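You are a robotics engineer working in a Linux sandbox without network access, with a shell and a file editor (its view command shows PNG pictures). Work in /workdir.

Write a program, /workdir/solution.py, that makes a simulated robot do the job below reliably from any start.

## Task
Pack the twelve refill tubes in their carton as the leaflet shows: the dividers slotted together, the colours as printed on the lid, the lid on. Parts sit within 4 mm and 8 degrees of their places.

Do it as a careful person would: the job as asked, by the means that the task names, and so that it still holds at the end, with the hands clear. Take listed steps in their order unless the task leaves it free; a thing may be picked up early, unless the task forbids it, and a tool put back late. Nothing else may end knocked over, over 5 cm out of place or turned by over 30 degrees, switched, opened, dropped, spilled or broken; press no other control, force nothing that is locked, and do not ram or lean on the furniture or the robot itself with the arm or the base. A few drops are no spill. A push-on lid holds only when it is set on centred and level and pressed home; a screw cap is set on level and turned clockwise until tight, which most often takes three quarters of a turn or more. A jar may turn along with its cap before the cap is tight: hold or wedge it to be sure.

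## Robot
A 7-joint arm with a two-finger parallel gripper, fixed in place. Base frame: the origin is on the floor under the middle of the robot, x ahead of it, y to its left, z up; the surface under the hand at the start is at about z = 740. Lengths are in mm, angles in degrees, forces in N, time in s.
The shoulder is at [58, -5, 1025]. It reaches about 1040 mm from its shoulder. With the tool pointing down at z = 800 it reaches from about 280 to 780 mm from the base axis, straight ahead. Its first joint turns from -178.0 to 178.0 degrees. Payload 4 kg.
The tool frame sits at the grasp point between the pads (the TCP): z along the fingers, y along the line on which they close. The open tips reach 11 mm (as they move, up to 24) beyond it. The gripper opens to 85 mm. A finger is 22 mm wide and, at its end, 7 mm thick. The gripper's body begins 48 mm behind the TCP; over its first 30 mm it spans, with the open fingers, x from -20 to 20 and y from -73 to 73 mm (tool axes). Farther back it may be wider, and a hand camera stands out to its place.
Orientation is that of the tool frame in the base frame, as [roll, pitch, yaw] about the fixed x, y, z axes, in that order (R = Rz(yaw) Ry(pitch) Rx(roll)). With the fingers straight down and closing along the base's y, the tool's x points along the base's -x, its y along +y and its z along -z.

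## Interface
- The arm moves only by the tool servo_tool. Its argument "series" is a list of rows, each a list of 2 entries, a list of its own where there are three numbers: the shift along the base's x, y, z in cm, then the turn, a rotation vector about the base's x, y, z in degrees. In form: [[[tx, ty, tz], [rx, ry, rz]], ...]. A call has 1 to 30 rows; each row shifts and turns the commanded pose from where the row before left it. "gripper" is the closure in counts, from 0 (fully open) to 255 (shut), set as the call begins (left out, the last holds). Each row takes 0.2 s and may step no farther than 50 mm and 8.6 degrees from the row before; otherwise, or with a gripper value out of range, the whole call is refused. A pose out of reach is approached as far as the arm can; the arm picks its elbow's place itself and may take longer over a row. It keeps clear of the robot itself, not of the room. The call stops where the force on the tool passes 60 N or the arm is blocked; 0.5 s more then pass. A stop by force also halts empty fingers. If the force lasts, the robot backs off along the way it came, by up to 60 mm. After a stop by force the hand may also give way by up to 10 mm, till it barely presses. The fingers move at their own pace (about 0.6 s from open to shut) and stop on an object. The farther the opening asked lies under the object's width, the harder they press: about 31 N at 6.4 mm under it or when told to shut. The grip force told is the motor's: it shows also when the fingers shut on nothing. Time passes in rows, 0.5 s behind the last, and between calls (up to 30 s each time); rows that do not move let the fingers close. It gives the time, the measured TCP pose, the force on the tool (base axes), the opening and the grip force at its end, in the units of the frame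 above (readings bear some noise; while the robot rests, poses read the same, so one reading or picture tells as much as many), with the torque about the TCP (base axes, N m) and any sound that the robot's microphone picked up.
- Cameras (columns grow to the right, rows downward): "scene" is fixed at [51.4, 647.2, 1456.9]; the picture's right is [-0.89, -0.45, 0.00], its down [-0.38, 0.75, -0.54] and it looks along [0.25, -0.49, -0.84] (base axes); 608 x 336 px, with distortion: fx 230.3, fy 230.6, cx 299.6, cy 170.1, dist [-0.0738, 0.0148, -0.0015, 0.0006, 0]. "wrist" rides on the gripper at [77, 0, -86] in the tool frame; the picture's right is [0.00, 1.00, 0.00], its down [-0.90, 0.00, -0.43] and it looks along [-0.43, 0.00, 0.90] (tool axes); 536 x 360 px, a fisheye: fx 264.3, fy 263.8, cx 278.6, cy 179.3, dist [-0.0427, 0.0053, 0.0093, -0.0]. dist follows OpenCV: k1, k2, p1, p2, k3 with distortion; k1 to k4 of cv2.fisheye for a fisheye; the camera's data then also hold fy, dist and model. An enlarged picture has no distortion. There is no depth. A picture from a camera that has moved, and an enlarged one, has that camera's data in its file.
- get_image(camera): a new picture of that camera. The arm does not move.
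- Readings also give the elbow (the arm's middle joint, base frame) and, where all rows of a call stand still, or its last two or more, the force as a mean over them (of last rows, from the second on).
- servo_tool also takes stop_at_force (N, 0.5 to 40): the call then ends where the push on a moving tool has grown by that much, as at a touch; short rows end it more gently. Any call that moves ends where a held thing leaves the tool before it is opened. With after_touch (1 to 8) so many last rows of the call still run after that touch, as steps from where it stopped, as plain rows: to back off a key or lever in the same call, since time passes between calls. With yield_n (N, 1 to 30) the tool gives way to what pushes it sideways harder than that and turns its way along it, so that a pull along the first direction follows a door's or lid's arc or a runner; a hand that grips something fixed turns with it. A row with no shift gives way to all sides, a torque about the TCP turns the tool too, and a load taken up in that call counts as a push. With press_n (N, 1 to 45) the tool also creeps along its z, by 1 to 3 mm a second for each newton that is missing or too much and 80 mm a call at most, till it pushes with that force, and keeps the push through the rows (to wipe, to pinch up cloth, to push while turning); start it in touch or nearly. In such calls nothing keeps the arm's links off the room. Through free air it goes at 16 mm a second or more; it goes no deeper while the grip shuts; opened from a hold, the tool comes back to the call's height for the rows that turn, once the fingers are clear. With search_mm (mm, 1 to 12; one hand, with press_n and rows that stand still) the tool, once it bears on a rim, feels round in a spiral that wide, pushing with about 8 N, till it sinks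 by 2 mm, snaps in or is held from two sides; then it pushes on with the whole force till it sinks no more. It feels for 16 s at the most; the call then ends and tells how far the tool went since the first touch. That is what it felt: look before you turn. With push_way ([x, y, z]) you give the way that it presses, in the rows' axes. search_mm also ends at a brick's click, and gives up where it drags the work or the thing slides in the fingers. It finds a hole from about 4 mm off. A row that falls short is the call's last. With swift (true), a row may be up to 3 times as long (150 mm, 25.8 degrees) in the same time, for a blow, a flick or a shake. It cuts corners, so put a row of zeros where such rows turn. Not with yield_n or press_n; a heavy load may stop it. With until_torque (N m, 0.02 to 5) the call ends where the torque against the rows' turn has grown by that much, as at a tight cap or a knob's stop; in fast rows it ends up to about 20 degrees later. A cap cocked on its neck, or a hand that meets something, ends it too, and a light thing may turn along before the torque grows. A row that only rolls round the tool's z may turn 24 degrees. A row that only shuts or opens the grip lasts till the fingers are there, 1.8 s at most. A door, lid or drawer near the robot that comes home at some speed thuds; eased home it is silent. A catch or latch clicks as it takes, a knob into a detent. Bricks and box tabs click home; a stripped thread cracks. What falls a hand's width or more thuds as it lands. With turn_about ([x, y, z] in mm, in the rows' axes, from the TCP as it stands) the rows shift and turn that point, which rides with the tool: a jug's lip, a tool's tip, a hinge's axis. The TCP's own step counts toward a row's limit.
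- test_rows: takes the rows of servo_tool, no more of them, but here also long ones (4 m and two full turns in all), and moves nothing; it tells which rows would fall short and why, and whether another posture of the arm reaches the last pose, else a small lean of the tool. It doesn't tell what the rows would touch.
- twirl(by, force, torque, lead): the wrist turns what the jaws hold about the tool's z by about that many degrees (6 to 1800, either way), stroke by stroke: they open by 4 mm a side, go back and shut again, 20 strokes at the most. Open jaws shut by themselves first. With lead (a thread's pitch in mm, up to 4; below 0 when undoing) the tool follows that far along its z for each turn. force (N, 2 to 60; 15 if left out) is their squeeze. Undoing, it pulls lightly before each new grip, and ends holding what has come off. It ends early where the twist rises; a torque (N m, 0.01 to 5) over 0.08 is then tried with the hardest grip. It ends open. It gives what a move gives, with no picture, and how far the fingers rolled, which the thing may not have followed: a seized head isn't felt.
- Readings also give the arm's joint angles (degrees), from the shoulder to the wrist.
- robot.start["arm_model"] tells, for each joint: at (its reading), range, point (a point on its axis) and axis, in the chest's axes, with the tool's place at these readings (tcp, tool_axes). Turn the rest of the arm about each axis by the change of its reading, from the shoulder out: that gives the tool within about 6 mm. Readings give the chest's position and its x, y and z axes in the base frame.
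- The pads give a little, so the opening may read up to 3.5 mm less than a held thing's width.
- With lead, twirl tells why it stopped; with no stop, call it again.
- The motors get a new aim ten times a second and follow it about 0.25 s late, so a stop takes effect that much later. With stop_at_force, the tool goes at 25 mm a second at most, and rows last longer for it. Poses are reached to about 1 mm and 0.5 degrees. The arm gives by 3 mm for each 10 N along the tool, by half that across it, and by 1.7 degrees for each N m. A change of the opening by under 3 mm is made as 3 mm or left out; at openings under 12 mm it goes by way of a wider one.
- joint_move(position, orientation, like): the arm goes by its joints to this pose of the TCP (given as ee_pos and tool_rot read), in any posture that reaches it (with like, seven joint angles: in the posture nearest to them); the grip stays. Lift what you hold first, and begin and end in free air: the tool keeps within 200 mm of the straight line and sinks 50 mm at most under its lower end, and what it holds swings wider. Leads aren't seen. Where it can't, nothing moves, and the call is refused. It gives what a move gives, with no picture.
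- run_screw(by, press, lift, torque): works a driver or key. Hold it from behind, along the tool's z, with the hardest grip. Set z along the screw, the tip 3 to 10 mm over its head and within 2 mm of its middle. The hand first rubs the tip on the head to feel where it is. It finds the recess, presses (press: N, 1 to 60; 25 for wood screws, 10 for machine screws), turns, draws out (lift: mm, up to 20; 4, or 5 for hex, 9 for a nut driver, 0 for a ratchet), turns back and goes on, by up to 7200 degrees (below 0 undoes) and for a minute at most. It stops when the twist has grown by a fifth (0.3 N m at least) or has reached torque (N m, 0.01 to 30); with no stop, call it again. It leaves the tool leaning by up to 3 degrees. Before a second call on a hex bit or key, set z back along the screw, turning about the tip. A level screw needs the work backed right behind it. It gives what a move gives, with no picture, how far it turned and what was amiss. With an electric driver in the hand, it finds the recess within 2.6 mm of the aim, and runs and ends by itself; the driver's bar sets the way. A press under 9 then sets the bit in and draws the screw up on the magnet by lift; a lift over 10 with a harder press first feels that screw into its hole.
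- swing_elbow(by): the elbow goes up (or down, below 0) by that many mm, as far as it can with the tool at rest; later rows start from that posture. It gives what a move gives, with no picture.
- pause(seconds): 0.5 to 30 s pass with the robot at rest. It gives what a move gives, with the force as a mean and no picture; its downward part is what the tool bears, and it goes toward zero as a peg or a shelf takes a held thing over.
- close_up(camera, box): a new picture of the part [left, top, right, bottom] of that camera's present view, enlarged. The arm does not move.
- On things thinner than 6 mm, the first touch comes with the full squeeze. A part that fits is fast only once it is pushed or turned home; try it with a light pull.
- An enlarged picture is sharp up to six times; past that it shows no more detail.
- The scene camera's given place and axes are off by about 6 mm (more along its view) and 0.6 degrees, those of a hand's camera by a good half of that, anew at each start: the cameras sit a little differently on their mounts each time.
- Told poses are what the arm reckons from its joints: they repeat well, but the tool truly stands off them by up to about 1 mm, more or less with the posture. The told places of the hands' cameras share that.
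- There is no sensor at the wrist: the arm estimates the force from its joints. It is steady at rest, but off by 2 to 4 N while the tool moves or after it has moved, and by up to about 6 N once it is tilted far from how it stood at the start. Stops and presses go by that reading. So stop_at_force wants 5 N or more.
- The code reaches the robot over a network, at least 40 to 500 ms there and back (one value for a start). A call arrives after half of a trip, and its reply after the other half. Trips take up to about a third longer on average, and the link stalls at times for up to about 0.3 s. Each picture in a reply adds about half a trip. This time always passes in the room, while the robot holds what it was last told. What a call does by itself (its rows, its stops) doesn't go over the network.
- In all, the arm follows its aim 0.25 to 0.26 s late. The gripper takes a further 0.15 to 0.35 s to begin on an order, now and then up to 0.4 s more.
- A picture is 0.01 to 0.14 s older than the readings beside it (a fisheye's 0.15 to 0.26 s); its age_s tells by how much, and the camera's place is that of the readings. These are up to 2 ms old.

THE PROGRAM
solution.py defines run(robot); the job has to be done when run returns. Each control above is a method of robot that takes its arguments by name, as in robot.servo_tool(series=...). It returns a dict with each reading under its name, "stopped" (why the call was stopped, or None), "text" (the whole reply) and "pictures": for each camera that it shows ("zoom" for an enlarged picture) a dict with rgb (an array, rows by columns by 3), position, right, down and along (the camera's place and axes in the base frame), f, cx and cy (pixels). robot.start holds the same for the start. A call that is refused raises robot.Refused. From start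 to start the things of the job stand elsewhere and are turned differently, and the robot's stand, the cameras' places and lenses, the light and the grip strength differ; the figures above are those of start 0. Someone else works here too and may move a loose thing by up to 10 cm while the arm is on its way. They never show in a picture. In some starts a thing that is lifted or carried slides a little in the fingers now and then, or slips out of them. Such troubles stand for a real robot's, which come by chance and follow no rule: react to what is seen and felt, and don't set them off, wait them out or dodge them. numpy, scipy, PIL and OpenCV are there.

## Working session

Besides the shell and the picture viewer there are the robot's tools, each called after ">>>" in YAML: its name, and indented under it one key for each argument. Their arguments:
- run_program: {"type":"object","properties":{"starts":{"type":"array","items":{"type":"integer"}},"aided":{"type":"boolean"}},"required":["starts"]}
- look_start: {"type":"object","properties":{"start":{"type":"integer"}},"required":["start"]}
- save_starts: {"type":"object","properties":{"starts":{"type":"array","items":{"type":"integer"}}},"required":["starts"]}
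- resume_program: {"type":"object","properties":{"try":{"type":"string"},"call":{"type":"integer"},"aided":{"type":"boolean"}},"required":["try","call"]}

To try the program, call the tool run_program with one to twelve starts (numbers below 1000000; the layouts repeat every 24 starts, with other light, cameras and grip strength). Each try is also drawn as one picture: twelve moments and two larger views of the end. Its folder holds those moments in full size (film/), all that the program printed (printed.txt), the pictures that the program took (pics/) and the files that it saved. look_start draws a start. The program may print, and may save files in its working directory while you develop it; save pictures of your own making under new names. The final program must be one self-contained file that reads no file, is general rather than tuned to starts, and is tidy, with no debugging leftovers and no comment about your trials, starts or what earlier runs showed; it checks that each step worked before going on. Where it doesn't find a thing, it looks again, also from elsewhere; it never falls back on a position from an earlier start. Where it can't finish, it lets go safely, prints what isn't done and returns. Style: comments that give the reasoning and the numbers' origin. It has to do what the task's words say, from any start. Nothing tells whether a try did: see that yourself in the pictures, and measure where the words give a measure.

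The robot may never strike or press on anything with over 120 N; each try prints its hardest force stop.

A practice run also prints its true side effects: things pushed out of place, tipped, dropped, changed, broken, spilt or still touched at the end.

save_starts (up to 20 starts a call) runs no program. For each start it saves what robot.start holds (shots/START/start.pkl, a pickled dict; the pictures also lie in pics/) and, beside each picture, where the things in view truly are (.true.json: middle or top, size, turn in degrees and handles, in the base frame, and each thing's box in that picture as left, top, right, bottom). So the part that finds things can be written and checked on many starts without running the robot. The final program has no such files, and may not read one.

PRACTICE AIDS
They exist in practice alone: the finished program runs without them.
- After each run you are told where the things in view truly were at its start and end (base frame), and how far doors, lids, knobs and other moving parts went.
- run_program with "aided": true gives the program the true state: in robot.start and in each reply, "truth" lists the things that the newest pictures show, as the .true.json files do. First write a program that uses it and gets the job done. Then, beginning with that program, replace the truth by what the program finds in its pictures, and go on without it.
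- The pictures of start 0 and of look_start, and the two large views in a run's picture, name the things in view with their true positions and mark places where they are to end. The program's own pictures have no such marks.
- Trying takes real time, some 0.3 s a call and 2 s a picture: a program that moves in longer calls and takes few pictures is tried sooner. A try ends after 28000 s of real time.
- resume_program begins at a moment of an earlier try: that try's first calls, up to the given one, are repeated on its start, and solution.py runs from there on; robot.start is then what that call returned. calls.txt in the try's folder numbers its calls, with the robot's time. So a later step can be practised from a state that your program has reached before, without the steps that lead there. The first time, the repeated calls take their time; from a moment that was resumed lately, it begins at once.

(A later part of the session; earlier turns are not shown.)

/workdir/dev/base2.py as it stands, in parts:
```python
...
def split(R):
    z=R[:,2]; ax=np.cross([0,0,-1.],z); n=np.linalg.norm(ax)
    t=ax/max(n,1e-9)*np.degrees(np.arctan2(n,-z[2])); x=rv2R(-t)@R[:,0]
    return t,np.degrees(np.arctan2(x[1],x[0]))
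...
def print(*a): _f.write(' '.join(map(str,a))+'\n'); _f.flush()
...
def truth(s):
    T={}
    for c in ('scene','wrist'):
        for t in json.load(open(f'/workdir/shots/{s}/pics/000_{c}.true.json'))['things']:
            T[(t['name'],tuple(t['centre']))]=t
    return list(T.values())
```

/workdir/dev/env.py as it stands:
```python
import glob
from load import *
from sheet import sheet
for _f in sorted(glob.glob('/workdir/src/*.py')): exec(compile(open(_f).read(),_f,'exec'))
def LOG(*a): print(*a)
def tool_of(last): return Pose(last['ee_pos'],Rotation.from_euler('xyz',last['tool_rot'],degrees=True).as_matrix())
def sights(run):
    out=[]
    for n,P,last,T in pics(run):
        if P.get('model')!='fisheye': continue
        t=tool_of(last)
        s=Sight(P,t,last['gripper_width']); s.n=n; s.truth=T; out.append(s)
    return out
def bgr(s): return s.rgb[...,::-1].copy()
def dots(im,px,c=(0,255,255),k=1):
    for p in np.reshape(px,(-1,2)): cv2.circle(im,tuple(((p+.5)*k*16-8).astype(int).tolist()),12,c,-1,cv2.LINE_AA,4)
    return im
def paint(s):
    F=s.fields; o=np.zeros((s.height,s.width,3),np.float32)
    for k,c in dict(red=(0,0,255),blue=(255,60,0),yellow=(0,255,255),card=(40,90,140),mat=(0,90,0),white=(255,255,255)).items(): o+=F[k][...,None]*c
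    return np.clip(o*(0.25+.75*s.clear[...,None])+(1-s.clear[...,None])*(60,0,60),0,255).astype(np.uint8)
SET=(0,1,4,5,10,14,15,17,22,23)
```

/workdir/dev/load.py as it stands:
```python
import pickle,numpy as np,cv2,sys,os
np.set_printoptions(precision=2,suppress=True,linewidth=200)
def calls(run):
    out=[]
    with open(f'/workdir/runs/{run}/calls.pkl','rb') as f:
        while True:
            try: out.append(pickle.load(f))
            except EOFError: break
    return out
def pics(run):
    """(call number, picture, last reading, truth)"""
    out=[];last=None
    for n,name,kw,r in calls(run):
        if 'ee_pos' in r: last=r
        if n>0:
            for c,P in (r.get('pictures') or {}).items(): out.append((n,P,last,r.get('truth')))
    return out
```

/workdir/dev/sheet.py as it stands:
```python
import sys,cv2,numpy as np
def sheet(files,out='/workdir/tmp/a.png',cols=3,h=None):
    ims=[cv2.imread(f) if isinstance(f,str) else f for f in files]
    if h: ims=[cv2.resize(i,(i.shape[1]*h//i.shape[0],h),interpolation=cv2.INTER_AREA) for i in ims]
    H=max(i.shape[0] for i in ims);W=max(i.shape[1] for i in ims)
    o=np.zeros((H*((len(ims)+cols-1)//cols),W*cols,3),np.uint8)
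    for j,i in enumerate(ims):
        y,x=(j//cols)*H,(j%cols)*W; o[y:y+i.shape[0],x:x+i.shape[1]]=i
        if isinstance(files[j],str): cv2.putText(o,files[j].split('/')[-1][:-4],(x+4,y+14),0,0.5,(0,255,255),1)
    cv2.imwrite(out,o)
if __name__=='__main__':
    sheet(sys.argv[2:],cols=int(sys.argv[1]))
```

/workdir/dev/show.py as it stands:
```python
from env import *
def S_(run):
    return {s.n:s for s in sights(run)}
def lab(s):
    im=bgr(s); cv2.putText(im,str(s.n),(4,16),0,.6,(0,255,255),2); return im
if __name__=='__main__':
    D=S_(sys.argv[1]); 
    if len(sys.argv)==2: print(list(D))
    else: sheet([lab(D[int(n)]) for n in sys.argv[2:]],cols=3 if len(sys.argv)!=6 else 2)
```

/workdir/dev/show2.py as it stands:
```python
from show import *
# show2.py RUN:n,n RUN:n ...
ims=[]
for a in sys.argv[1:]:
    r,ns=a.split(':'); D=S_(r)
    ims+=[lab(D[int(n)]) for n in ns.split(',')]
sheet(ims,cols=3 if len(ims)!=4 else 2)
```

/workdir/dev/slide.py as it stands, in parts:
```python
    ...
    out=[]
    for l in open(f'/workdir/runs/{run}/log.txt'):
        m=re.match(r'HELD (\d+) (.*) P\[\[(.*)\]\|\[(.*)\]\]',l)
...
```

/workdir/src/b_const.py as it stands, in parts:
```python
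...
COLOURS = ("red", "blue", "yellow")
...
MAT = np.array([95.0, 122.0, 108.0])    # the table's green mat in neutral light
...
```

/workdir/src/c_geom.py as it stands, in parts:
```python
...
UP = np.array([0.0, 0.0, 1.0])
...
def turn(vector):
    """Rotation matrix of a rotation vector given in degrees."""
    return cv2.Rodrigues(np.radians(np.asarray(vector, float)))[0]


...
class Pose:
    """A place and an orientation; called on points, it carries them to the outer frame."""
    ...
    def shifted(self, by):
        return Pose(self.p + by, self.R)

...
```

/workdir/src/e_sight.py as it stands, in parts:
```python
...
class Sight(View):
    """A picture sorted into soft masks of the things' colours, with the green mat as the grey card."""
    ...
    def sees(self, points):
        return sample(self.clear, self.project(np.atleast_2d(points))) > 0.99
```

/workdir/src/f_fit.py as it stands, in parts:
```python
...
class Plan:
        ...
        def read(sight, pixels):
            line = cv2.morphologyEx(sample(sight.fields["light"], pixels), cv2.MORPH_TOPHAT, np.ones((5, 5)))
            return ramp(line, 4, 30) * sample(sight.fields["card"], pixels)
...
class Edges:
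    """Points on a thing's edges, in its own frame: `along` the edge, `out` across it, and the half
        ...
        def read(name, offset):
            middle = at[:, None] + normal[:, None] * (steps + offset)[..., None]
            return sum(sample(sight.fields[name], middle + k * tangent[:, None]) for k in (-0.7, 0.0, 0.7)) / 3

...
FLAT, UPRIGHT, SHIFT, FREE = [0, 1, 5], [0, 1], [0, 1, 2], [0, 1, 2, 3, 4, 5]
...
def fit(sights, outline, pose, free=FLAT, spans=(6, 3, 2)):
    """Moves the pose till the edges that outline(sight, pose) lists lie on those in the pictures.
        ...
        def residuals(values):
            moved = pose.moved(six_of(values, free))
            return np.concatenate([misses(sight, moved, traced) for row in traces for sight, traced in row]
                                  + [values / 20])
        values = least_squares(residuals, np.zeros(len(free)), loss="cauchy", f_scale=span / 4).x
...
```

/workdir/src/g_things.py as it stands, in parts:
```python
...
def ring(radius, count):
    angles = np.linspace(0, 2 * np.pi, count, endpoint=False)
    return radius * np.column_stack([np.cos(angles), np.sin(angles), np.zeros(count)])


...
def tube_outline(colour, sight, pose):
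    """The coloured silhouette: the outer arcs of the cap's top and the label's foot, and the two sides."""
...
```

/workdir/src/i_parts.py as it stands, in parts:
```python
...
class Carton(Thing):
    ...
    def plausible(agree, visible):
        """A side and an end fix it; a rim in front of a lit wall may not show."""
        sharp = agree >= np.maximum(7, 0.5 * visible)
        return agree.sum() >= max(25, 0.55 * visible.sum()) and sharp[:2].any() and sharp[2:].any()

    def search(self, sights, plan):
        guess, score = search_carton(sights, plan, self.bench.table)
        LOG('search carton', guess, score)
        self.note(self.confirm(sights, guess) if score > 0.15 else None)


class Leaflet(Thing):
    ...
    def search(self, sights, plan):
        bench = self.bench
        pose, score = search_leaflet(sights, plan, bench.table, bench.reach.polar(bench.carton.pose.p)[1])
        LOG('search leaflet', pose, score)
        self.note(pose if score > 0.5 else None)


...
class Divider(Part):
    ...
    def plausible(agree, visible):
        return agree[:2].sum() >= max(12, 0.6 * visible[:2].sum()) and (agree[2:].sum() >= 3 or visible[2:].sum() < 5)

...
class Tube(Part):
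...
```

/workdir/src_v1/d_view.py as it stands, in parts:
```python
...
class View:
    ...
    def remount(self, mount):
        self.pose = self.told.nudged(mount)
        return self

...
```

```bash
cd /workdir && grep -n -B19 '^inspect' runs/016_start5/log.txt | head -22 | cut -c1-160; grep -v '^  #.*servo' runs/016_start23/log.txt | grep -v '^  fit.*tube' | sed -n 1,150p | cut -c1-170
```

```text
774-  #400 get_image wrist
775-  #401 servo 16  t784 532.8 144.5 926.0 | 179 -20 16 F 0 0 0 w 36.5 g0 q 0 22 -22 108 18 31 -17 
776-  #402 get_image wrist
777-  #403 servo 16  t789 552.3 151.1 926.1 | -179 0 97 F 0 0 -1 w 36.5 g0 q -7 41 -45 81 29 69 57 
778-  #404 swing 0 by=300 t790 552.1 150.9 925.8 | -179 0 97 F 0 -1 -1 w 36.5 g0 q 3 36 -22 81 14 65 69 out of reach, approached as far as the arm can: row 1
779-  #405 get_image wrist
780-  fit carton [-0.08  2.01  0.  ] [0.   0.   0.64] [116 117  49  27] [116 117  49  27] True
781-  fit red tube [ 1.59 -0.99  0.  ] [0. 0. 0.] [38] [54] True
782-  fit red tube [-2.14  2.54  0.  ] [0. 0. 0.] [38] [67] True
783-  fit red tube [-3.59 -1.16  0.  ] [0. 0. 0.] [17] [30] True
784-  fit red tube [0.02 0.51 0.  ] [0. 0. 0.] [13] [35] False
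785-  fit blue tube [-2.5  -3.01  0.  ] [0. 0. 0.] [41] [62] True
786-  fit blue tube [1.6  1.12 0.  ] [0. 0. 0.] [34] [65] True
787-  fit blue tube [ 2.35 -0.2   0.  ] [0. 0. 0.] [28] [35] True
788-  fit blue tube [-2.61 -0.47  0.  ] [0. 0. 0.] [29] [45] True
789-  fit yellow tube [-4.12 -0.28  0.  ] [0. 0. 0.] [36] [63] True
790-  fit yellow tube [-0.89 -0.92  0.  ] [0. 0. 0.] [38] [64] True
791-  fit yellow tube [0.77 1.67 0.  ] [0. 0. 0.] [38] [66] True
792-  fit yellow tube [0.48 1.54 0.  ] [0. 0. 0.] [34] [67] True
793:inspect [[1.6, 1.0], [2.1, 2.5], [3.6, 1.2], None, [2.5, 3.0], [1.6, 1.1], [2.3, 0.2], [2.6, 0.5], [4.1, 0.3], [0.9, 0.9], [0.8, 1.7], [0.5, 1.5]]
--
837-  #444 get_image wrist
  #2 get_image wrist
search carton P[[ 458.6 -516.3  740. ]|[  0.    0.  177.5]] 0.69
  fit carton [ 0.94 -0.21  0.  ] [ 0.    0.   -0.95] [43 43 24 24] [43 43 24 24] True
  #4 get_image wrist
  #6 get_image wrist
  #8 get_image wrist
  #10 get_image wrist
  #12 get_image wrist
  #14 get_image wrist
search leaflet P[[ 410.1 -679.1  740. ]|[  0.    0.  177.6]] 0.90
  #16 get_image wrist
  #18 get_image wrist
  #20 get_image wrist
mount [-2.38  2.25  1.61 -0.04 -0.38 -0.19] P[[ 460.4 -510.9  741.4]|[  0.    0.  176.6]] (array([344, 313, 151, 183]), array([345, 369, 163, 185]))
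search lid P[[ 766.1 -620.1  768.4]|[ 0.  0. 88.]] 0.87
  fit lid [1.05 1.31 0.  ] [0.   0.   1.16] [24 24 24 24 28 24 21 17  3  3 12 23] [24 24 24 24 28 24 21 17  3  3 12 23] True
search short divider P[[ 698.6 -335.1  791.4]|[ 0.  0. 82.]] 0.71
  fit short divider [-0.04 -2.53  0.  ] [ 0.    0.   -0.88] [42 42 15 15] [42 42 15 15] True
  fit short divider [ 0.59 -2.33  0.  ] [ 0.    0.   -1.06] [42 42 15 15] [42 42 15 15] True
  fit short divider [ 1.22 -2.28  0.  ] [ 0.  0. -1.] [42 42 15 15] [42 42 15 15] True
  fit short divider [ 1.84 -2.29  0.  ] [ 0.    0.   -0.96] [42 42 15 15] [42 42 15 15] True
  fit short divider [ 2.22 -2.22  0.  ] [ 0.    0.   -1.05] [28 28 10 10] [28 28 10 10] True
search long divider P[[ 753.6 -442.6  791.4]|[ 0.   0.  -3.5]] 0.48
  fit long divider [ 5.65 -0.27  0.  ] [0.   0.   0.14] [120 112  15  10] [120 113  15  10] True
unknown []
plan short divider P[[ 764.5 -344.4  791.4]|[ 0.   0.  81.1]] 39.5 [  5. -32.   0.] [12.88  2.56  2.31]
TAKE short divider P[[ 764.5 -344.4  791.4]|[ 0.   0.  81.1]] True
  #23 get_image wrist
  fit short divider [1.09 0.92 0.  ] [ 0.    0.   -0.09] [12 11  5  5] [12 11  5  5] True
  #26 get_image wrist
  fit short divider [ 0.38 -0.4   0.  ] [0.   0.   0.04] [14  3  5  0] [14 10  5  0] True
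  #30 get_image wrist
HELD 30 short divider P[[ 548.1 -515.4  884. ]|[-0.1  0.  86.6]]
  fit carton [-0.02 -0.21  0.  ] [ 0.    0.   -0.03] [ 9 42 16 24] [ 9 42 16 24] True
left short divider 4.0 2.0
  #33 get_image wrist
  fit carton [ 0.47 -0.96  0.  ] [ 0.    0.   -0.01] [ 5 31 15  0] [ 5 31 15  0] True
  #36 get_image wrist
  fit short divider [-0.01 -0.11  0.  ] [ 0.    0.   -0.08] [14 14] [14 14] True
placed [0.01 0.11 0.  ]
plan short divider P[[ 732.7 -339.3  791.4]|[ 0.   0.  80.9]] 19.1 [  3. -24.   0.] [9.93 1.28 2.01]
TAKE short divider P[[ 732.7 -339.3  791.4]|[ 0.   0.  80.9]] True
  #39 get_image wrist
  fit short divider [-0.75 -0.62  0.  ] [0.  0.  2.9] [14 14  5  5] [14 14  5  5] True
  #42 get_image wrist
  fit short divider [0.35 0.28 0.  ] [0.  0.  0.1] [14  7  5  0] [14  9  5  0] True
  #46 get_image wrist
HELD 46 short divider P[[ 504.2 -513.2  883.4]|[-0.1 -0.1 86.2]]
  fit carton [0.07 0.17 0.  ] [ 0.    0.   -0.05] [14 42 21 24] [14 42 21 24] True
left short divider 0.00 -0.33
  #49 get_image wrist
  fit carton [ 0.34 -0.51  0.  ] [ 0.    0.   -0.17] [ 5 35 16  0] [ 5 35 16  0] True
  #52 get_image wrist
  fit short divider [ 0.   -0.23  0.  ] [ 0.    0.   -0.16] [14 14] [14 14] True
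placed [-0.    0.23  0.  ]
plan short divider P[[ 701.  -334.2  791.4]|[ 0.  0. 81.]] 4.6 [  0. -16.   0.] [ 6.74 -0.    1.03]
TAKE short divider P[[ 701.  -334.2  791.4]|[ 0.  0. 81.]] True
  #55 get_image wrist
  fit short divider [-2.06 -1.42  0.  ] [0.  0.  3.8] [14 14  5  5] [14 14  5  5] True
PRINT Again: the short divider was not where it had been seen
plan short divider P[[ 702.1 -336.5  791.4]|[ 0.   0.  84.8]] 4.0 [  0. -16.   0.] [ 6.74 -0.    1.03]
TAKE short divider P[[ 702.1 -336.5  791.4]|[ 0.   0.  84.8]] True
  #57 get_image wrist
  fit short divider [-0.01 -0.15  0.  ] [ 0.    0.   -0.05] [14 14  5  5] [14 14  5  5] True
  #60 get_image wrist
  fit short divider [0.02 0.44 0.  ] [0.   0.   0.29] [14  7  5  0] [14  8  5  0] True
  #64 get_image wrist
HELD 64 short divider P[[ 460.  -511.   884.1]|[-0.1  0.1 86.8]]
  fit carton [0.02 0.48 0.  ] [ 0.    0.   -0.14] [14 41 24 24] [14 42 24 24] True
left short divider 0.00 -0.20
  #67 get_image wrist
  fit carton [-0.23 -0.26  0.  ] [ 0.    0.   -0.02] [ 1 40 24  9] [ 1 40 24  9] True
  #70 get_image wrist
  fit short divider [-0.01 -0.99  0.  ] [0.   0.   0.01] [14 14] [14 14] True
placed [0.01 0.99 0.  ]
plan short divider P[[ 669.4 -329.2  791.4]|[ 0.  0. 81.]] 0.61 [0. 0. 0.] [ 0.    0.   -1.05]
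TAKE short divider P[[ 669.4 -329.2  791.4]|[ 0.  0. 81.]] True
  #73 get_image wrist
  fit short divider [-4.15 -1.59  0.  ] [0.   0.   3.54] [14 14  5  5] [14 14  5  5] True
PRINT Again: the short divider was not where it had been seen
plan short divider P[[ 670.4 -333.5  791.4]|[ 0.   0.  84.6]] 0.99 [0. 0. 0.] [ 0.    0.   -1.05]
TAKE short divider P[[ 670.4 -333.5  791.4]|[ 0.   0.  84.6]] True
  #75 get_image wrist
  fit short divider [ 0.03 -0.02  0.  ] [0.   0.   0.08] [14 14  5  5] [14 14  5  5] True
  #78 get_image wrist
  fit short divider [0.79 0.47 0.  ] [0.   0.   0.11] [13  7  5  0] [14  7  5  0] True
  #82 get_image wrist
HELD 82 short divider P[[ 416.8 -509.   883.9]|[-0.1 -0.1 86. ]]
  fit carton [-0.33  0.29  0.  ] [ 0.    0.   -0.07] [16 30 24 24] [16 43 24 24] True
left short divider 0.00 -0.20
  #85 get_image wrist
  fit carton [ 0.24 -0.65  0.  ] [0.   0.   0.02] [ 4 31  7 13] [ 4 33  7 13] True
  #88 get_image wrist
  fit short divider [-0.   -0.01  0.  ] [0.   0.   0.05] [13 14] [14 14] True
placed [0.   0.01 0.  ]
plan short divider P[[ 637.7 -324.3  791.4]|[ 0.   0.  80.9]] 0.21 [0. 0. 0.] [ 0.    0.   -1.05]
TAKE short divider P[[ 637.7 -324.3  791.4]|[ 0.   0.  80.9]] True
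  #91 get_image wrist
  fit short divider [-5.9  -1.45  0.  ] [0.   0.   3.84] [14 14  5  5] [14 14  5  5] True
PRINT Again: the short divider was not where it had been seen
plan short divider P[[ 638.2 -330.4  791.4]|[ 0.   0.  84.8]] 0.16 [0. 0. 0.] [ 0.    0.   -1.05]
TAKE short divider P[[ 638.2 -330.4  791.4]|[ 0.   0.  84.8]] True
  #93 get_image wrist
  fit short divider [-0.2  -0.28  0.  ] [ 0.    0.   -0.12] [14 14  5  5] [14 14  5  5] True
  #96 get_image wrist
  fit short divider [0.88 0.18 0.  ] [0.   0.   0.13] [14  7  5  0] [14  7  5  0] True
PRINT Again: the short divider slipped out of the fingers
  #101 get_image wrist
search carton P[[ 460.6 -511.3  741.4]|[  0.    0.  177.5]] 0.43
  fit carton [-0.73 -0.02  0.  ] [ 0.    0.   -1.19] [27 43 24 10] [33 43 24 10] True
  #103 get_image wrist
  #105 get_image wrist
  fit short divider [-0.2  -8.33  0.  ] [ 0.    0.   -9.62] [8 4 0 0] [28 28 10 10] False
  fit short divider [-0.24 -0.04  0.  ] [0.   0.   6.62] [0 7] [28 28] False
hunt short divider P[[ 421.8 -477.4  800.4]|[ 98.1 -48.4 -79.7]] 96.7 0.84
  #107 get_image wrist
  #109 get_image wrist
  #111 swing 0 by=300 t198 403.0 -453.1 926.3 | -180 0 27 F 1 0 0 w 0.00 g17 q -62 42 -19 69 13 70 70 out of reach, approached as far as the arm can: row 1
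  #112 get_image wrist
hunt short divider P[[ 420.  -477.4  802.3]|[ 99.2 -46.8 -80.2]] 96.9 0.73
  fit short divider [-1.83 -0.42  0.06] [-0.09 -1.09  2.13] [62 68 25 33] [72 68 25 33] True
plan short divider P[[ 419.5 -475.7  802.8]|[-45.5 -90.3  52. ]] inf None None
plan short divider P[[ 624.3 -345.3  770.8]|[36.3 33.1 79.9]] inf None None
plan short divider P[[ 627.2 -313.5  770.8]|[36.3 33.1 79.9]] inf None None
plan short divider P[[ 765.4 -369.3  770.8]|[  3.1  67.  161.7]] 29.3 [ 19. -25.   0.] [-27.29   8.36   6.82]
plan short divider P[[ 634.  -357.1  770.8]|[  3.1  67.  161.7]] 5.3 [0. 0. 0.] [37.   -0.    2.45]
plan short divider P[[ 780.1 -327.7  770.8]|[ 33.9 -37.2 -89.9]] 6.3 [-20.   0.   0.] [-37.     8.36   0.97]
plan short divider P[[ 777.2 -359.6  770.8]|[ 33.9 -37.2 -89.9]] 6.1 [0. 0. 0.] [37.    0.    2.45]
plan short divider P[[ 639.  -303.8  770.8]|[45.  -2.1 -5. ]] 6.2 [-20.   0.   0.] [-37.     8.36   0.97]
plan short divider P[[ 770.4 -316.   770.8]|[45.  -2.1 -5. ]] inf None None
plan short divider P[[ 699.1 -425.9  770.8]|[45.  -1.3 -3.2]] inf None None
plan short divider P[[ 820.9 -433.1  770.8]|[45.  -1.3 -3.2]] inf None None
plan short divider P[[ 819.3 -460.6  770.8]|[  2.   67.7 163.4]] inf None None
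plan short divider P[[ 697.5 -453.4  770.8]|[  2.   67.7 163.4]] inf None None
plan short divider P[[ 419.5 -475.7  802.8]|[-45.5 -90.3  52. ]] 17.9 [-75.   0.   0.] [ -0.   -15.13 -15.95]
TAKE short divider P[[ 419.5 -475.7  802.8]|[-45.5 -90.3  52. ]] False
  #115 get_image wrist
  #118 get_image wrist
  fit short divider [-1.13 -0.78  1.33] [-0.2   0.37  0.05] [12 22 10  3] [12 24 11  3] True
plan short divider P[[ 624.3 -345.3  770.8]|[36.3 33.1 79.9]] inf None None
plan short divider P[[ 627.2 -313.5  770.8]|[36.3 33.1 79.9]] inf None None
plan short divider P[[ 765.4 -369.3  770.8]|[  3.1  67.  161.7]] 29.3 [ 19. -25.   0.] [-27.29   8.36   6.82]
plan short divider P[[ 634.  -357.1  770.8]|[  3.1  67.  161.7]] 5.3 [0. 0. 0.] [37.   -0.    2.45]
plan short divider P[[ 780.1 -327.7  770.8]|[ 33.9 -37.2 -89.9]] 6.3 [-20.   0.   0.] [-37.     8.36   0.97]
plan short divider P[[ 777.2 -359.6  770.8]|[ 33.9 -37.2 -89.9]] 6.1 [0. 0. 0.] [37.    0.    2.45]
plan short divider P[[ 639.  -303.8  770.8]|[45.  -2.1 -5. ]] 6.2 [-20.   0.   0.] [-37.     8.36   0.97]
plan short divider P[[ 770.4 -316.   770.8]|[45.  -2.1 -5. ]] inf None None
plan short divider P[[ 699.1 -425.9  770.8]|[45.  -1.3 -3.2]] inf None None
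plan short divider P[[ 820.9 -433.1  770.8]|[45.  -1.3 -3.2]] inf None None
plan short divider P[[ 819.3 -460.6  770.8]|[  2.   67.7 163.4]] inf None None
```

```bash
cd /workdir && grep -v '^  #.*servo' runs/016_start23/log.txt | grep -v '^  fit.*tube' | grep -v '^plan' | sed -n 124,215p | cut -c1-170; cd dev; python3 show2.py 016_start23:105,109,118 016_start5:400,402,405
```

```text
  #130 get_image wrist
  #132 get_image wrist
  fit short divider [3.98 2.87 0.  ] [ 0.    0.   -0.75] [ 8 12  0  5] [28 28 10 10] False
  fit short divider [-0.02  3.03  0.  ] [0.   0.   4.11] [1 9] [25 28] False
hunt short divider P[[ 641.8 -301.9  768.3]|[48.  -0.6 -6.3]] 47.9 0.90
  #134 get_image wrist
  #136 get_image wrist
  #138 get_image wrist
hunt short divider P[[ 640.3 -302.   766.6]|[49.1 -1.3 -4.9]] 49.1 0.96
  fit short divider [-0.3  -0.23  1.45] [ 2.74 -1.07  0.79] [57 72 33 33] [72 72 33 33] True
TAKE short divider P[[ 639.9 -303.2  767.4]|[ -4.  -76.6 157.9]] False
  #141 get_image wrist
  #144 get_image wrist
  fit short divider [0.16 0.22 0.29] [-0.   -0.07  0.06] [12 10 11 10] [18 24 11 11] False
SET DOWN short divider P[[ 638.5 -330.6  791.4]|[ 0.   0.  84.7]] 0.00
  #148 get_image wrist
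left 1.4
  #153 get_image wrist
  fit short divider [-2.23 -0.    0.  ] [ 0.    0.   -0.14] [14 14  5  5] [14 14  5  5] True
TAKE short divider P[[ 638.3 -332.8  791.4]|[ 0.   0.  84.5]] True
  #156 get_image wrist
  fit short divider [ 0.4  -0.05  0.  ] [0.   0.   0.11] [14 14  5  5] [14 14  5  5] True
  #159 get_image wrist
  fit short divider [0.1  0.24 0.  ] [ 0.    0.   -0.12] [14  7  5  0] [14  7  5  0] True
  #163 get_image wrist
HELD 163 short divider P[[ 373.  -505.8  883.7]|[ 0.1  0.1 86.3]]
  fit carton [0.42 0.31 0.  ] [ 0.    0.   -0.09] [22 40 24 24] [22 43 24 24] True
left short divider 0.00 0.10
  #166 get_image wrist
  fit carton [ 0.08 -0.27  0.  ] [0.  0.  0.1] [ 8 27  0  9] [ 8 27  0  9] True
  #169 get_image wrist
  fit short divider [-0.01 -0.19  0.  ] [ 0.    0.   -0.13] [13 14] [14 14] True
placed [0.01 0.19 0.  ]
TAKE long divider P[[ 759.2 -443.2  791.4]|[ 0.   0.  -3.4]] True
  #172 get_image wrist
  fit long divider [ 0.53 -0.08  0.  ] [ 0.    0.   -0.02] [37 40  0  5] [37 40  0  5] True
  #176 get_image wrist
  fit long divider [-0.1   0.41  0.  ] [ 0.    0.   -0.03] [16 26  0  0] [16 26  0  0] True
  #180 get_image wrist
HELD 180 long divider P[[ 460.5 -511.4  882.9]|[ 0.1 -0.1 -3.8]]
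  fit carton [-0.12  0.41  0.  ] [0.   0.   0.08] [29 29 22  0] [29 29 22  0] True
left long divider 5.0 5.1
  #183 get_image wrist
  fit carton [-9.28  0.23  0.  ] [0.   0.   0.02] [19 20  0  0] [19 20  0  0] False
PRINT Again: the long divider missed its place, 5 mm short of home
SET DOWN long divider P[[ 759.7 -443.3  791.4]|[ 0.   0.  -3.4]] 1.0
  #186 get_image wrist
left 2.4
  #191 get_image wrist
  fit long divider [-1.   -1.51  0.  ] [ 0.    0.   -0.24] [26 40  0  5] [26 40  0  5] True
  #193 get_image wrist
search carton P[[ 460.5 -511.6  741.4]|[  0.    0.  177.5]] 0.50
  fit carton [ 0.14 -0.24  0.  ] [ 0.    0.   -1.08] [33 43 24 10] [33 43 24 10] True
TAKE long divider P[[ 758.6 -444.8  791.4]|[ 0.   0.  -3.6]] True
  #196 get_image wrist
  fit long divider [-0.01  0.27  0.  ] [0.   0.   0.07] [36 40  0  5] [36 40  0  5] True
  #200 get_image wrist
  fit long divider [ 0.27 -0.29  0.  ] [ 0.    0.   -0.09] [16 26  0  0] [16 26  0  0] True
  #204 get_image wrist
HELD 204 long divider P[[ 459.7 -510.8  883.6]|[ 0.3 -0.1 -3.4]]
  fit carton [0.6  0.62 0.  ] [ 0.    0.   -0.05] [29 29 22  0] [29 29 22  0] True
left long divider 6.0 5.5
  #207 get_image wrist
  fit carton [-14.81   0.37   0.  ] [ 0.    0.   -0.05] [19 19  0  0] [19 19  0  0] False
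PRINT Again: the long divider missed its place, 6 mm short of home
SET DOWN long divider P[[ 758.7 -444.5  791.4]|[ 0.   0.  -3.6]] 1.0
  #210 get_image wrist
left 1.3
  #215 get_image wrist
  fit long divider [-0.09 -1.15  0.  ] [0.   0.   0.06] [27 40  0  5] [27 40  0  5] True
  #217 get_image wrist
search carton P[[ 459.7 -511.5  741.4]|[  0.   0. 175.]] 0.51
  fit carton [-0.31  0.36  0.  ] [0.   0.   1.32] [32 43 24 10] [33 43 24 10] True
TAKE long divider P[[ 758.5 -445.7  791.4]|[ 0.   0.  -3.5]] True
  #220 get_image wrist
  fit long divider [ 0.4 -0.3  0. ] [0. 0. 0.] [36 40  0  5] [36 40  0  5] True
  #224 get_image wrist
  fit long divider [-0.07  0.31  0.  ] [0.   0.   0.03] [16 26  0  0] [16 26  0  0] True
  #228 get_image wrist
HELD 228 long divider P[[ 459.7 -511.7  882.7]|[ 0.3 -0.1 -3.7]]
  fit carton [-0.    0.07  0.  ] [0.   0.   0.03] [29 29 22  0] [29 29 22  0] True
left long divider 7.0 4.8
  #231 get_image wrist
  fit carton [-23.05   0.48   0.  ] [ 0.    0.   -0.02] [19 19  0  0] [19 19  0  0] False
PRINT Again: the long divider missed its place, 5 mm short of home
SET DOWN long divider P[[ 758.9 -446.   791.4]|[ 0.   0.  -3.5]] 1.0
  #234 get_image wrist
left 0.93
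  #239 get_image wrist
  fit long divider [-0.82 -0.66  0.  ] [ 0.    0.   -0.19] [27 40  0  5] [27 40  0  5] True
  #241 get_image wrist
search carton P[[ 459.9 -511.5  741.4]|[  0.    0.  177.5]] 0.50bash:  3859 Killed                     python3 show2.py 016_start23:105,109,118 016_start5:400,402,405
```

View /workdir/tmp/a.png

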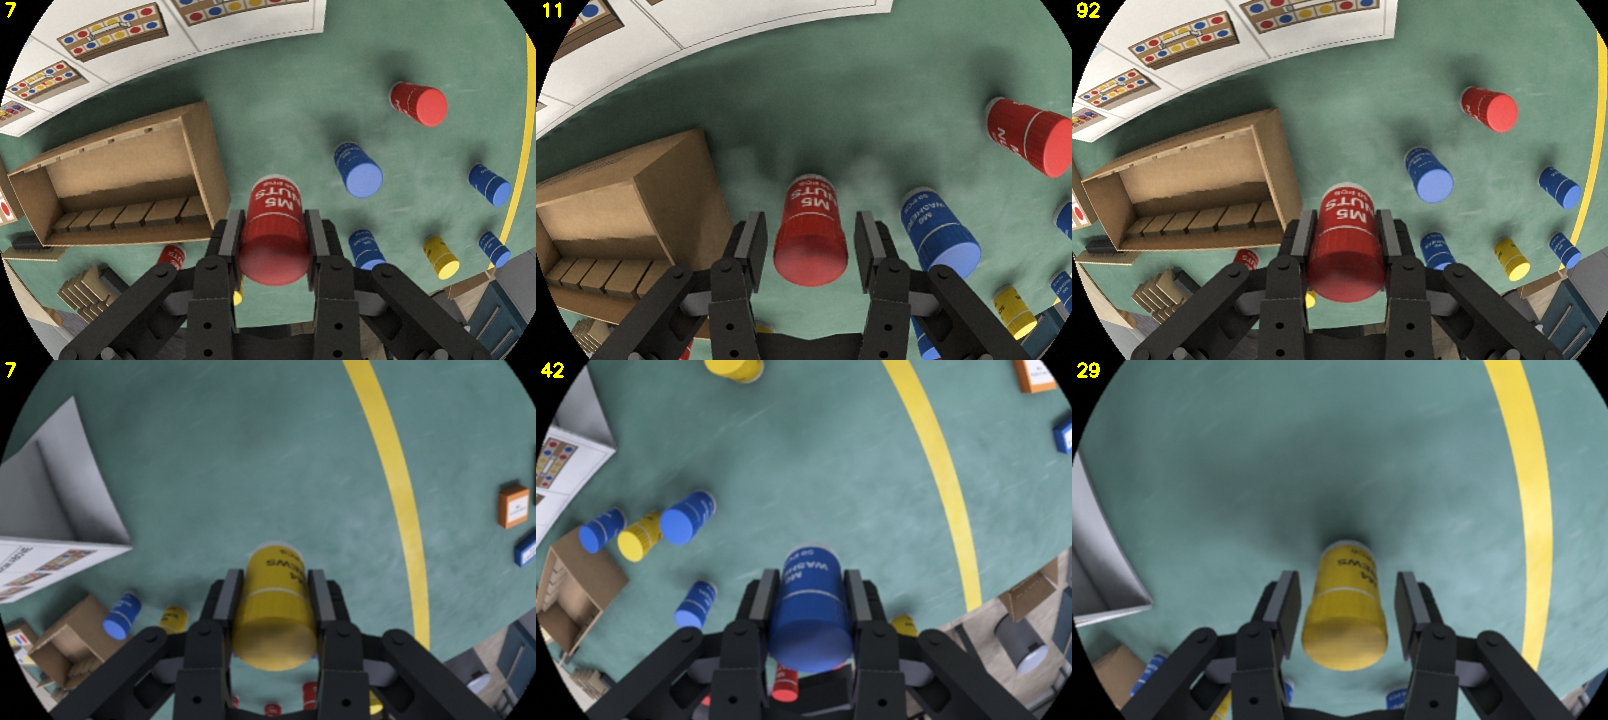

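```bash
cd /workdir/dev && cat > show.py <<'E'
from env import *
class Lazy(dict):
    def __getitem__(s,n):
        P,last,T=dict.__getitem__(s,n)
        x=Sight(P,tool_of(last),last['gripper_width']).remount(s.mount); x.n=n; x.truth=T; return x
    def items(s): return ((n,s[n]) for n in list(s))
import re
def S_(run):
    D=Lazy({n:(P,last,T) for n,P,last,T in pics(run) if P.get('model')=='fisheye'})
    m=re.search(r'^mount \[(.*?)\] P\[\[(.*?)\]\|\[(.*?)\]\]',open(f'/workdir/runs/{run}/log.txt').read(),re.M)
    D.mount=np.array(m[1].split(),float) if m else np.zeros(6)
    if m: D.carton=Pose(np.array(m[2].split(),float),turn(np.array(m[3].split(),float)))
    return D
def lab(s):
    im=bgr(s); cv2.putText(im,str(s.n),(4,16),0,.6,(0,255,255),2); return im
E
python3 show2.py 016_start23:105,109,118 016_start5:400,402,405; python3 - <<'E'
from show import *
D=S_('016_start5'); print(D[405].truth[:3])
E
```

```text
[{'name': 'tube carton', 'centre': [578.0, 160.0, 775.0], 'size': [267.0, 107.0, 70.0], 'yaw': -83.0, 'tilt': 0, 'foot_top_z': [740.0, 810.0]}, {'name': 'short divider', 'centre': [589.0, 73.0, 763.0], 'size': [100.0, 3.0, 40.0], 'yaw': 7.0, 'tilt': 0, 'foot_top_z': [743.0, 783.0]}, {'name': 'short divider', 'centre': [584.0, 117.0, 763.0], 'size': [100.0, 3.0, 40.0], 'yaw': 7.0, 'tilt': 0, 'foot_top_z': [743.0, 783.0]}]
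```

View /workdir/tmp/a.png

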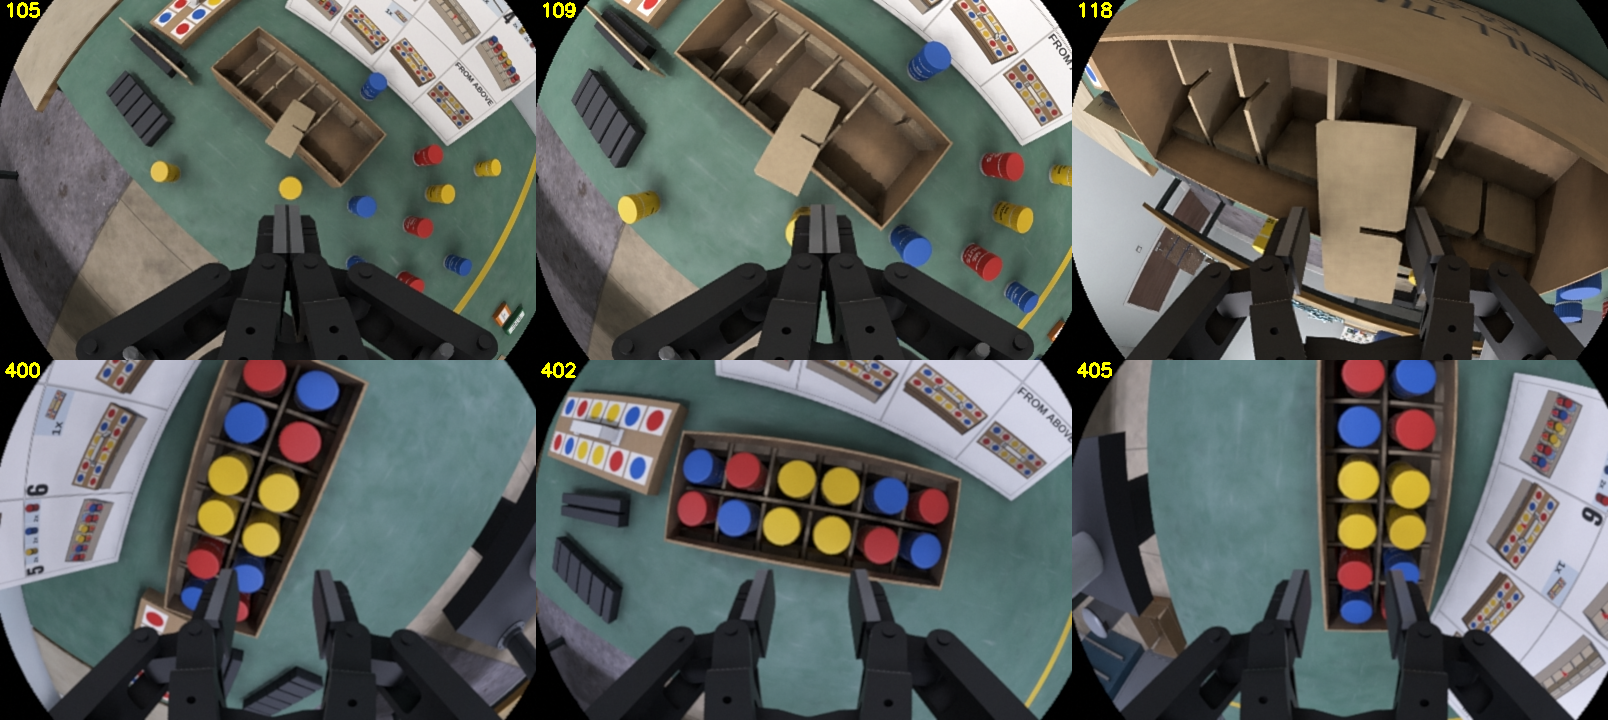

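```bash
cd /workdir && python3 - <<'E'
def sub(path, a, b, n=1):
    s=open(path).read(); assert a in s,(path,a); open(path,'w').write(s.replace(a,b,n))
sub('src/f_fit.py','+ [values / 20])','+ [values / 5])')
E
cd dev; cat > t10.py <<'E'
from show import *
def incell(T):
    c=[t for t in T if t['name']=='tube carton']
    return [t for t in T if 'refill tube' in t['name'] and abs(t['centre'][2]-773)<1]
for r in sys.argv[1:]:
    D=S_(r); res={k:[] for k in 'ABC'}
    ns=[n for n in D if n>120][::3]
    for n in ns:
        s=D[n]
        if not s.truth or s.opening<33.5: continue
        V=(s.rgb*(MAT/s.mat)).max(-1).astype(np.float32)
        for c in COLOURS: s.fields['v'+c]=s.fields[c]*V/100
        for t in incell(s.truth):
            c=t['name'].split()[0]; p=Pose(np.array(t['centre'])+(0,0,D.carton.p[2]-740))
            if np.linalg.norm(s.pose.p-p.p)>260 or s.sees(p(ring(16,12)+UP*30)).mean()<0.5: continue
            g=p.shifted((2,-1.5,0))
            out=ring(1,36)
            def arc(s,p):
                e=tube_outline(c,s,p)[0]; e.field='v'+c; return [e]
            for k,o in dict(A=lambda s,p:tube_outline(c,s,p)[:1],B=lambda s,p:[Edges('v'+c,15.7*out+UP*29.8,np.cross(UP,out),out)],C=arc).items():
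                q,a,v=fit([s],o,g,UPRIGHT,(8,4,2))
                res[k].append((*(q.p-p.p)[:2],a.sum()/max(v.sum(),1),a.sum()))
    for k,R in res.items():
        R=np.array(R); e=np.hypot(*(R[:,:2]-np.median(R[:,:2],0)).T)
        print(r,k,len(R),'bias',np.median(R[:,:2],0),'err pct',np.percentile(e,[50,90,99]),'agree',np.percentile(R[:,2],[1,10,50]))
E
python3 t10.py 016_start5 016_start4 014_start0 014_start22 014_start1
```

```text
016_start5 A 39 bias [ 1.33 -1.17] err pct [0.93 2.78 3.24] agree [0.43 0.5  0.74]
016_start5 B 39 bias [ 0.28 -0.42] err pct [0.72 1.09 1.44] agree [0.48 0.56 0.72]
016_start5 C 39 bias [ 0.31 -0.5 ] err pct [0.59 1.03 1.41] agree [0.83 0.87 1.  ]
016_start4 A 18 bias [ 1.22 -1.  ] err pct [1.6  2.35 3.22] agree [0.45 0.63 0.8 ]
016_start4 B 18 bias [ 1.08 -0.53] err pct [0.59 1.14 1.52] agree [0.42 0.6  0.87]
016_start4 C 18 bias [ 1.17 -0.55] err pct [0.68 1.28 1.64] agree [0.75 0.85 1.  ]
014_start0 A 30 bias [ 0.27 -1.39] err pct [1.75 5.03 8.73] agree [0.   0.1  0.74]
014_start0 B 30 bias [-0.14 -0.73] err pct [0.63 1.66 7.78] agree [0.04 0.07 0.92]
014_start0 C 30 bias [-0.17 -0.78] err pct [0.63 4.11 8.64] agree [0.  0.1 1. ]
014_start22 A 17 bias [-0.76 -1.24] err pct [1.29 2.4  3.23] agree [0.39 0.57 0.8 ]
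014_start22 B 17 bias [-0.88 -0.03] err pct [0.56 0.95 1.34] agree [0.48 0.58 0.88]
014_start22 C 17 bias [-0.79 -0.27] err pct [0.44 1.17 1.34] agree [0.86 0.98 1.  ]
014_start1 A 24 bias [ 0.12 -0.22] err pct [0.92 1.78 2.8 ] agree [0.39 0.58 0.76]
014_start1 B 24 bias [-0.04  0.35] err pct [0.5  1.46 1.89] agree [0.63 0.81 0.92]
014_start1 C 24 bias [-0.1   0.26] err pct [0.46 1.33 1.91] agree [0.79 0.92 1.  ]
```

```bash
cd /workdir/dev; cat > t11.py <<'E'
from show import *
for r in sys.argv[1:]:
    D=S_(r); res={k:[] for k in ('free A','free C','cell C')}; bad=[]
    for n in list(D)[1::3]:
        s=D[n]
        if not s.truth or s.opening<33.5: continue
        V=(s.rgb*(MAT/s.mat)).max(-1).astype(np.float32)
        for c in COLOURS: s.fields['v'+c]=s.fields[c]*V/100
        for t in s.truth:
            if 'refill tube' not in t['name'] or t['tilt']>2: continue
            c=t['name'].split()[0]; p=Pose(np.array(t['centre'])+(0,0,D.carton.p[2]-740))
            if np.linalg.norm(s.pose.p-p.p)>450 or s.sees(p(ring(16,12)+UP*30)).mean()<0.5: continue
            g=p.shifted((2,-1.5,0))
            def oc(s,p):
                E=tube_outline(c,s,p)
                for e in E: e.field='v'+c
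                return E
            O={'free A':lambda s,p:tube_outline(c,s,p),'free C':oc} if t['centre'][2]<771 else {'cell C':lambda s,p:oc(s,p)[:1]}
            for k,o in O.items():
                span=np.clip(5*264/np.linalg.norm(s.pose.p-p.p),4,10)
                q,a,v=fit([s],o,g,UPRIGHT,(span,4,2))
                res[k].append((*(q.p-p.p)[:2],a.sum()/max(v.sum(),1),Tube.plausible(a,v)))
                if k=='cell C' and not Tube.plausible(a,v): bad.append(n)
    for k,R in res.items():
        R=np.array(R); e=np.hypot(*(R[:,:2]-np.median(R[:,:2],0)).T)
        print(r,k,len(R),'bias',np.median(R[:,:2],0),'err pct',np.percentile(e,[50,90,99]),'agree',np.percentile(R[:,2],[1,10,50]),'ok',R[:,3].mean().round(2))
    print(sorted(set(bad)))
E
python3 t11.py 016_start5 016_start4 014_start0 014_start22 014_start1
```

```text
016_start5 free A 30 bias [-0.22 -0.43] err pct [0.61 1.66 5.99] agree [0.66 0.77 0.97] ok 1.0
016_start5 free C 30 bias [-0.29 -0.4 ] err pct [0.61 1.89 2.19] agree [0.74 0.84 0.98] ok 1.0
016_start5 cell C 125 bias [ 0.84 -0.6 ] err pct [0.71 1.63 2.36] agree [0.79 0.88 1.  ] ok 1.0
[]
016_start4 free A 17 bias [ 0.17 -0.56] err pct [0.6  1.45 1.98] agree [0.76 0.8  0.96] ok 1.0
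016_start4 free C 17 bias [ 0.22 -0.64] err pct [0.62 1.27 1.91] agree [0.7  0.78 0.98] ok 1.0
016_start4 cell C 35 bias [ 1.26 -0.29] err pct [0.8  2.36 4.98] agree [0.77 0.89 1.  ] ok 1.0
[]
014_start0 free A 42 bias [ 0.14 -0.35] err pct [0.52 1.29 2.3 ] agree [0.53 0.75 0.96] ok 0.93
014_start0 free C 42 bias [ 0.15 -0.38] err pct [0.46 0.99 1.51] agree [0.59 0.85 0.98] ok 0.98
014_start0 cell C 31 bias [-0.11 -0.62] err pct [0.68 1.85 4.64] agree [0.85 0.94 1.  ] ok 0.97
[331]
014_start22 free A 30 bias [-0.73  0.42] err pct [0.65 1.1  1.26] agree [0.52 0.8  0.98] ok 0.97
014_start22 free C 30 bias [-0.73  0.33] err pct [0.55 1.13 1.73] agree [0.53 0.9  1.  ] ok 0.97
014_start22 cell C 25 bias [-0.79 -0.18] err pct [0.84 1.39 2.03] agree [0.84 0.94 1.  ] ok 1.0
[]
014_start1 free A 29 bias [0.21 0.52] err pct [0.53 1.05 1.76] agree [0.69 0.83 0.96] ok 0.97
014_start1 free C 29 bias [0.24 0.55] err pct [0.46 1.03 1.74] agree [0.75 0.86 0.96] ok 1.0
014_start1 cell C 27 bias [ 0.12 -0.07] err pct [0.46 1.05 2.54] agree [0.83 0.92 1.  ] ok 1.0
[]
```

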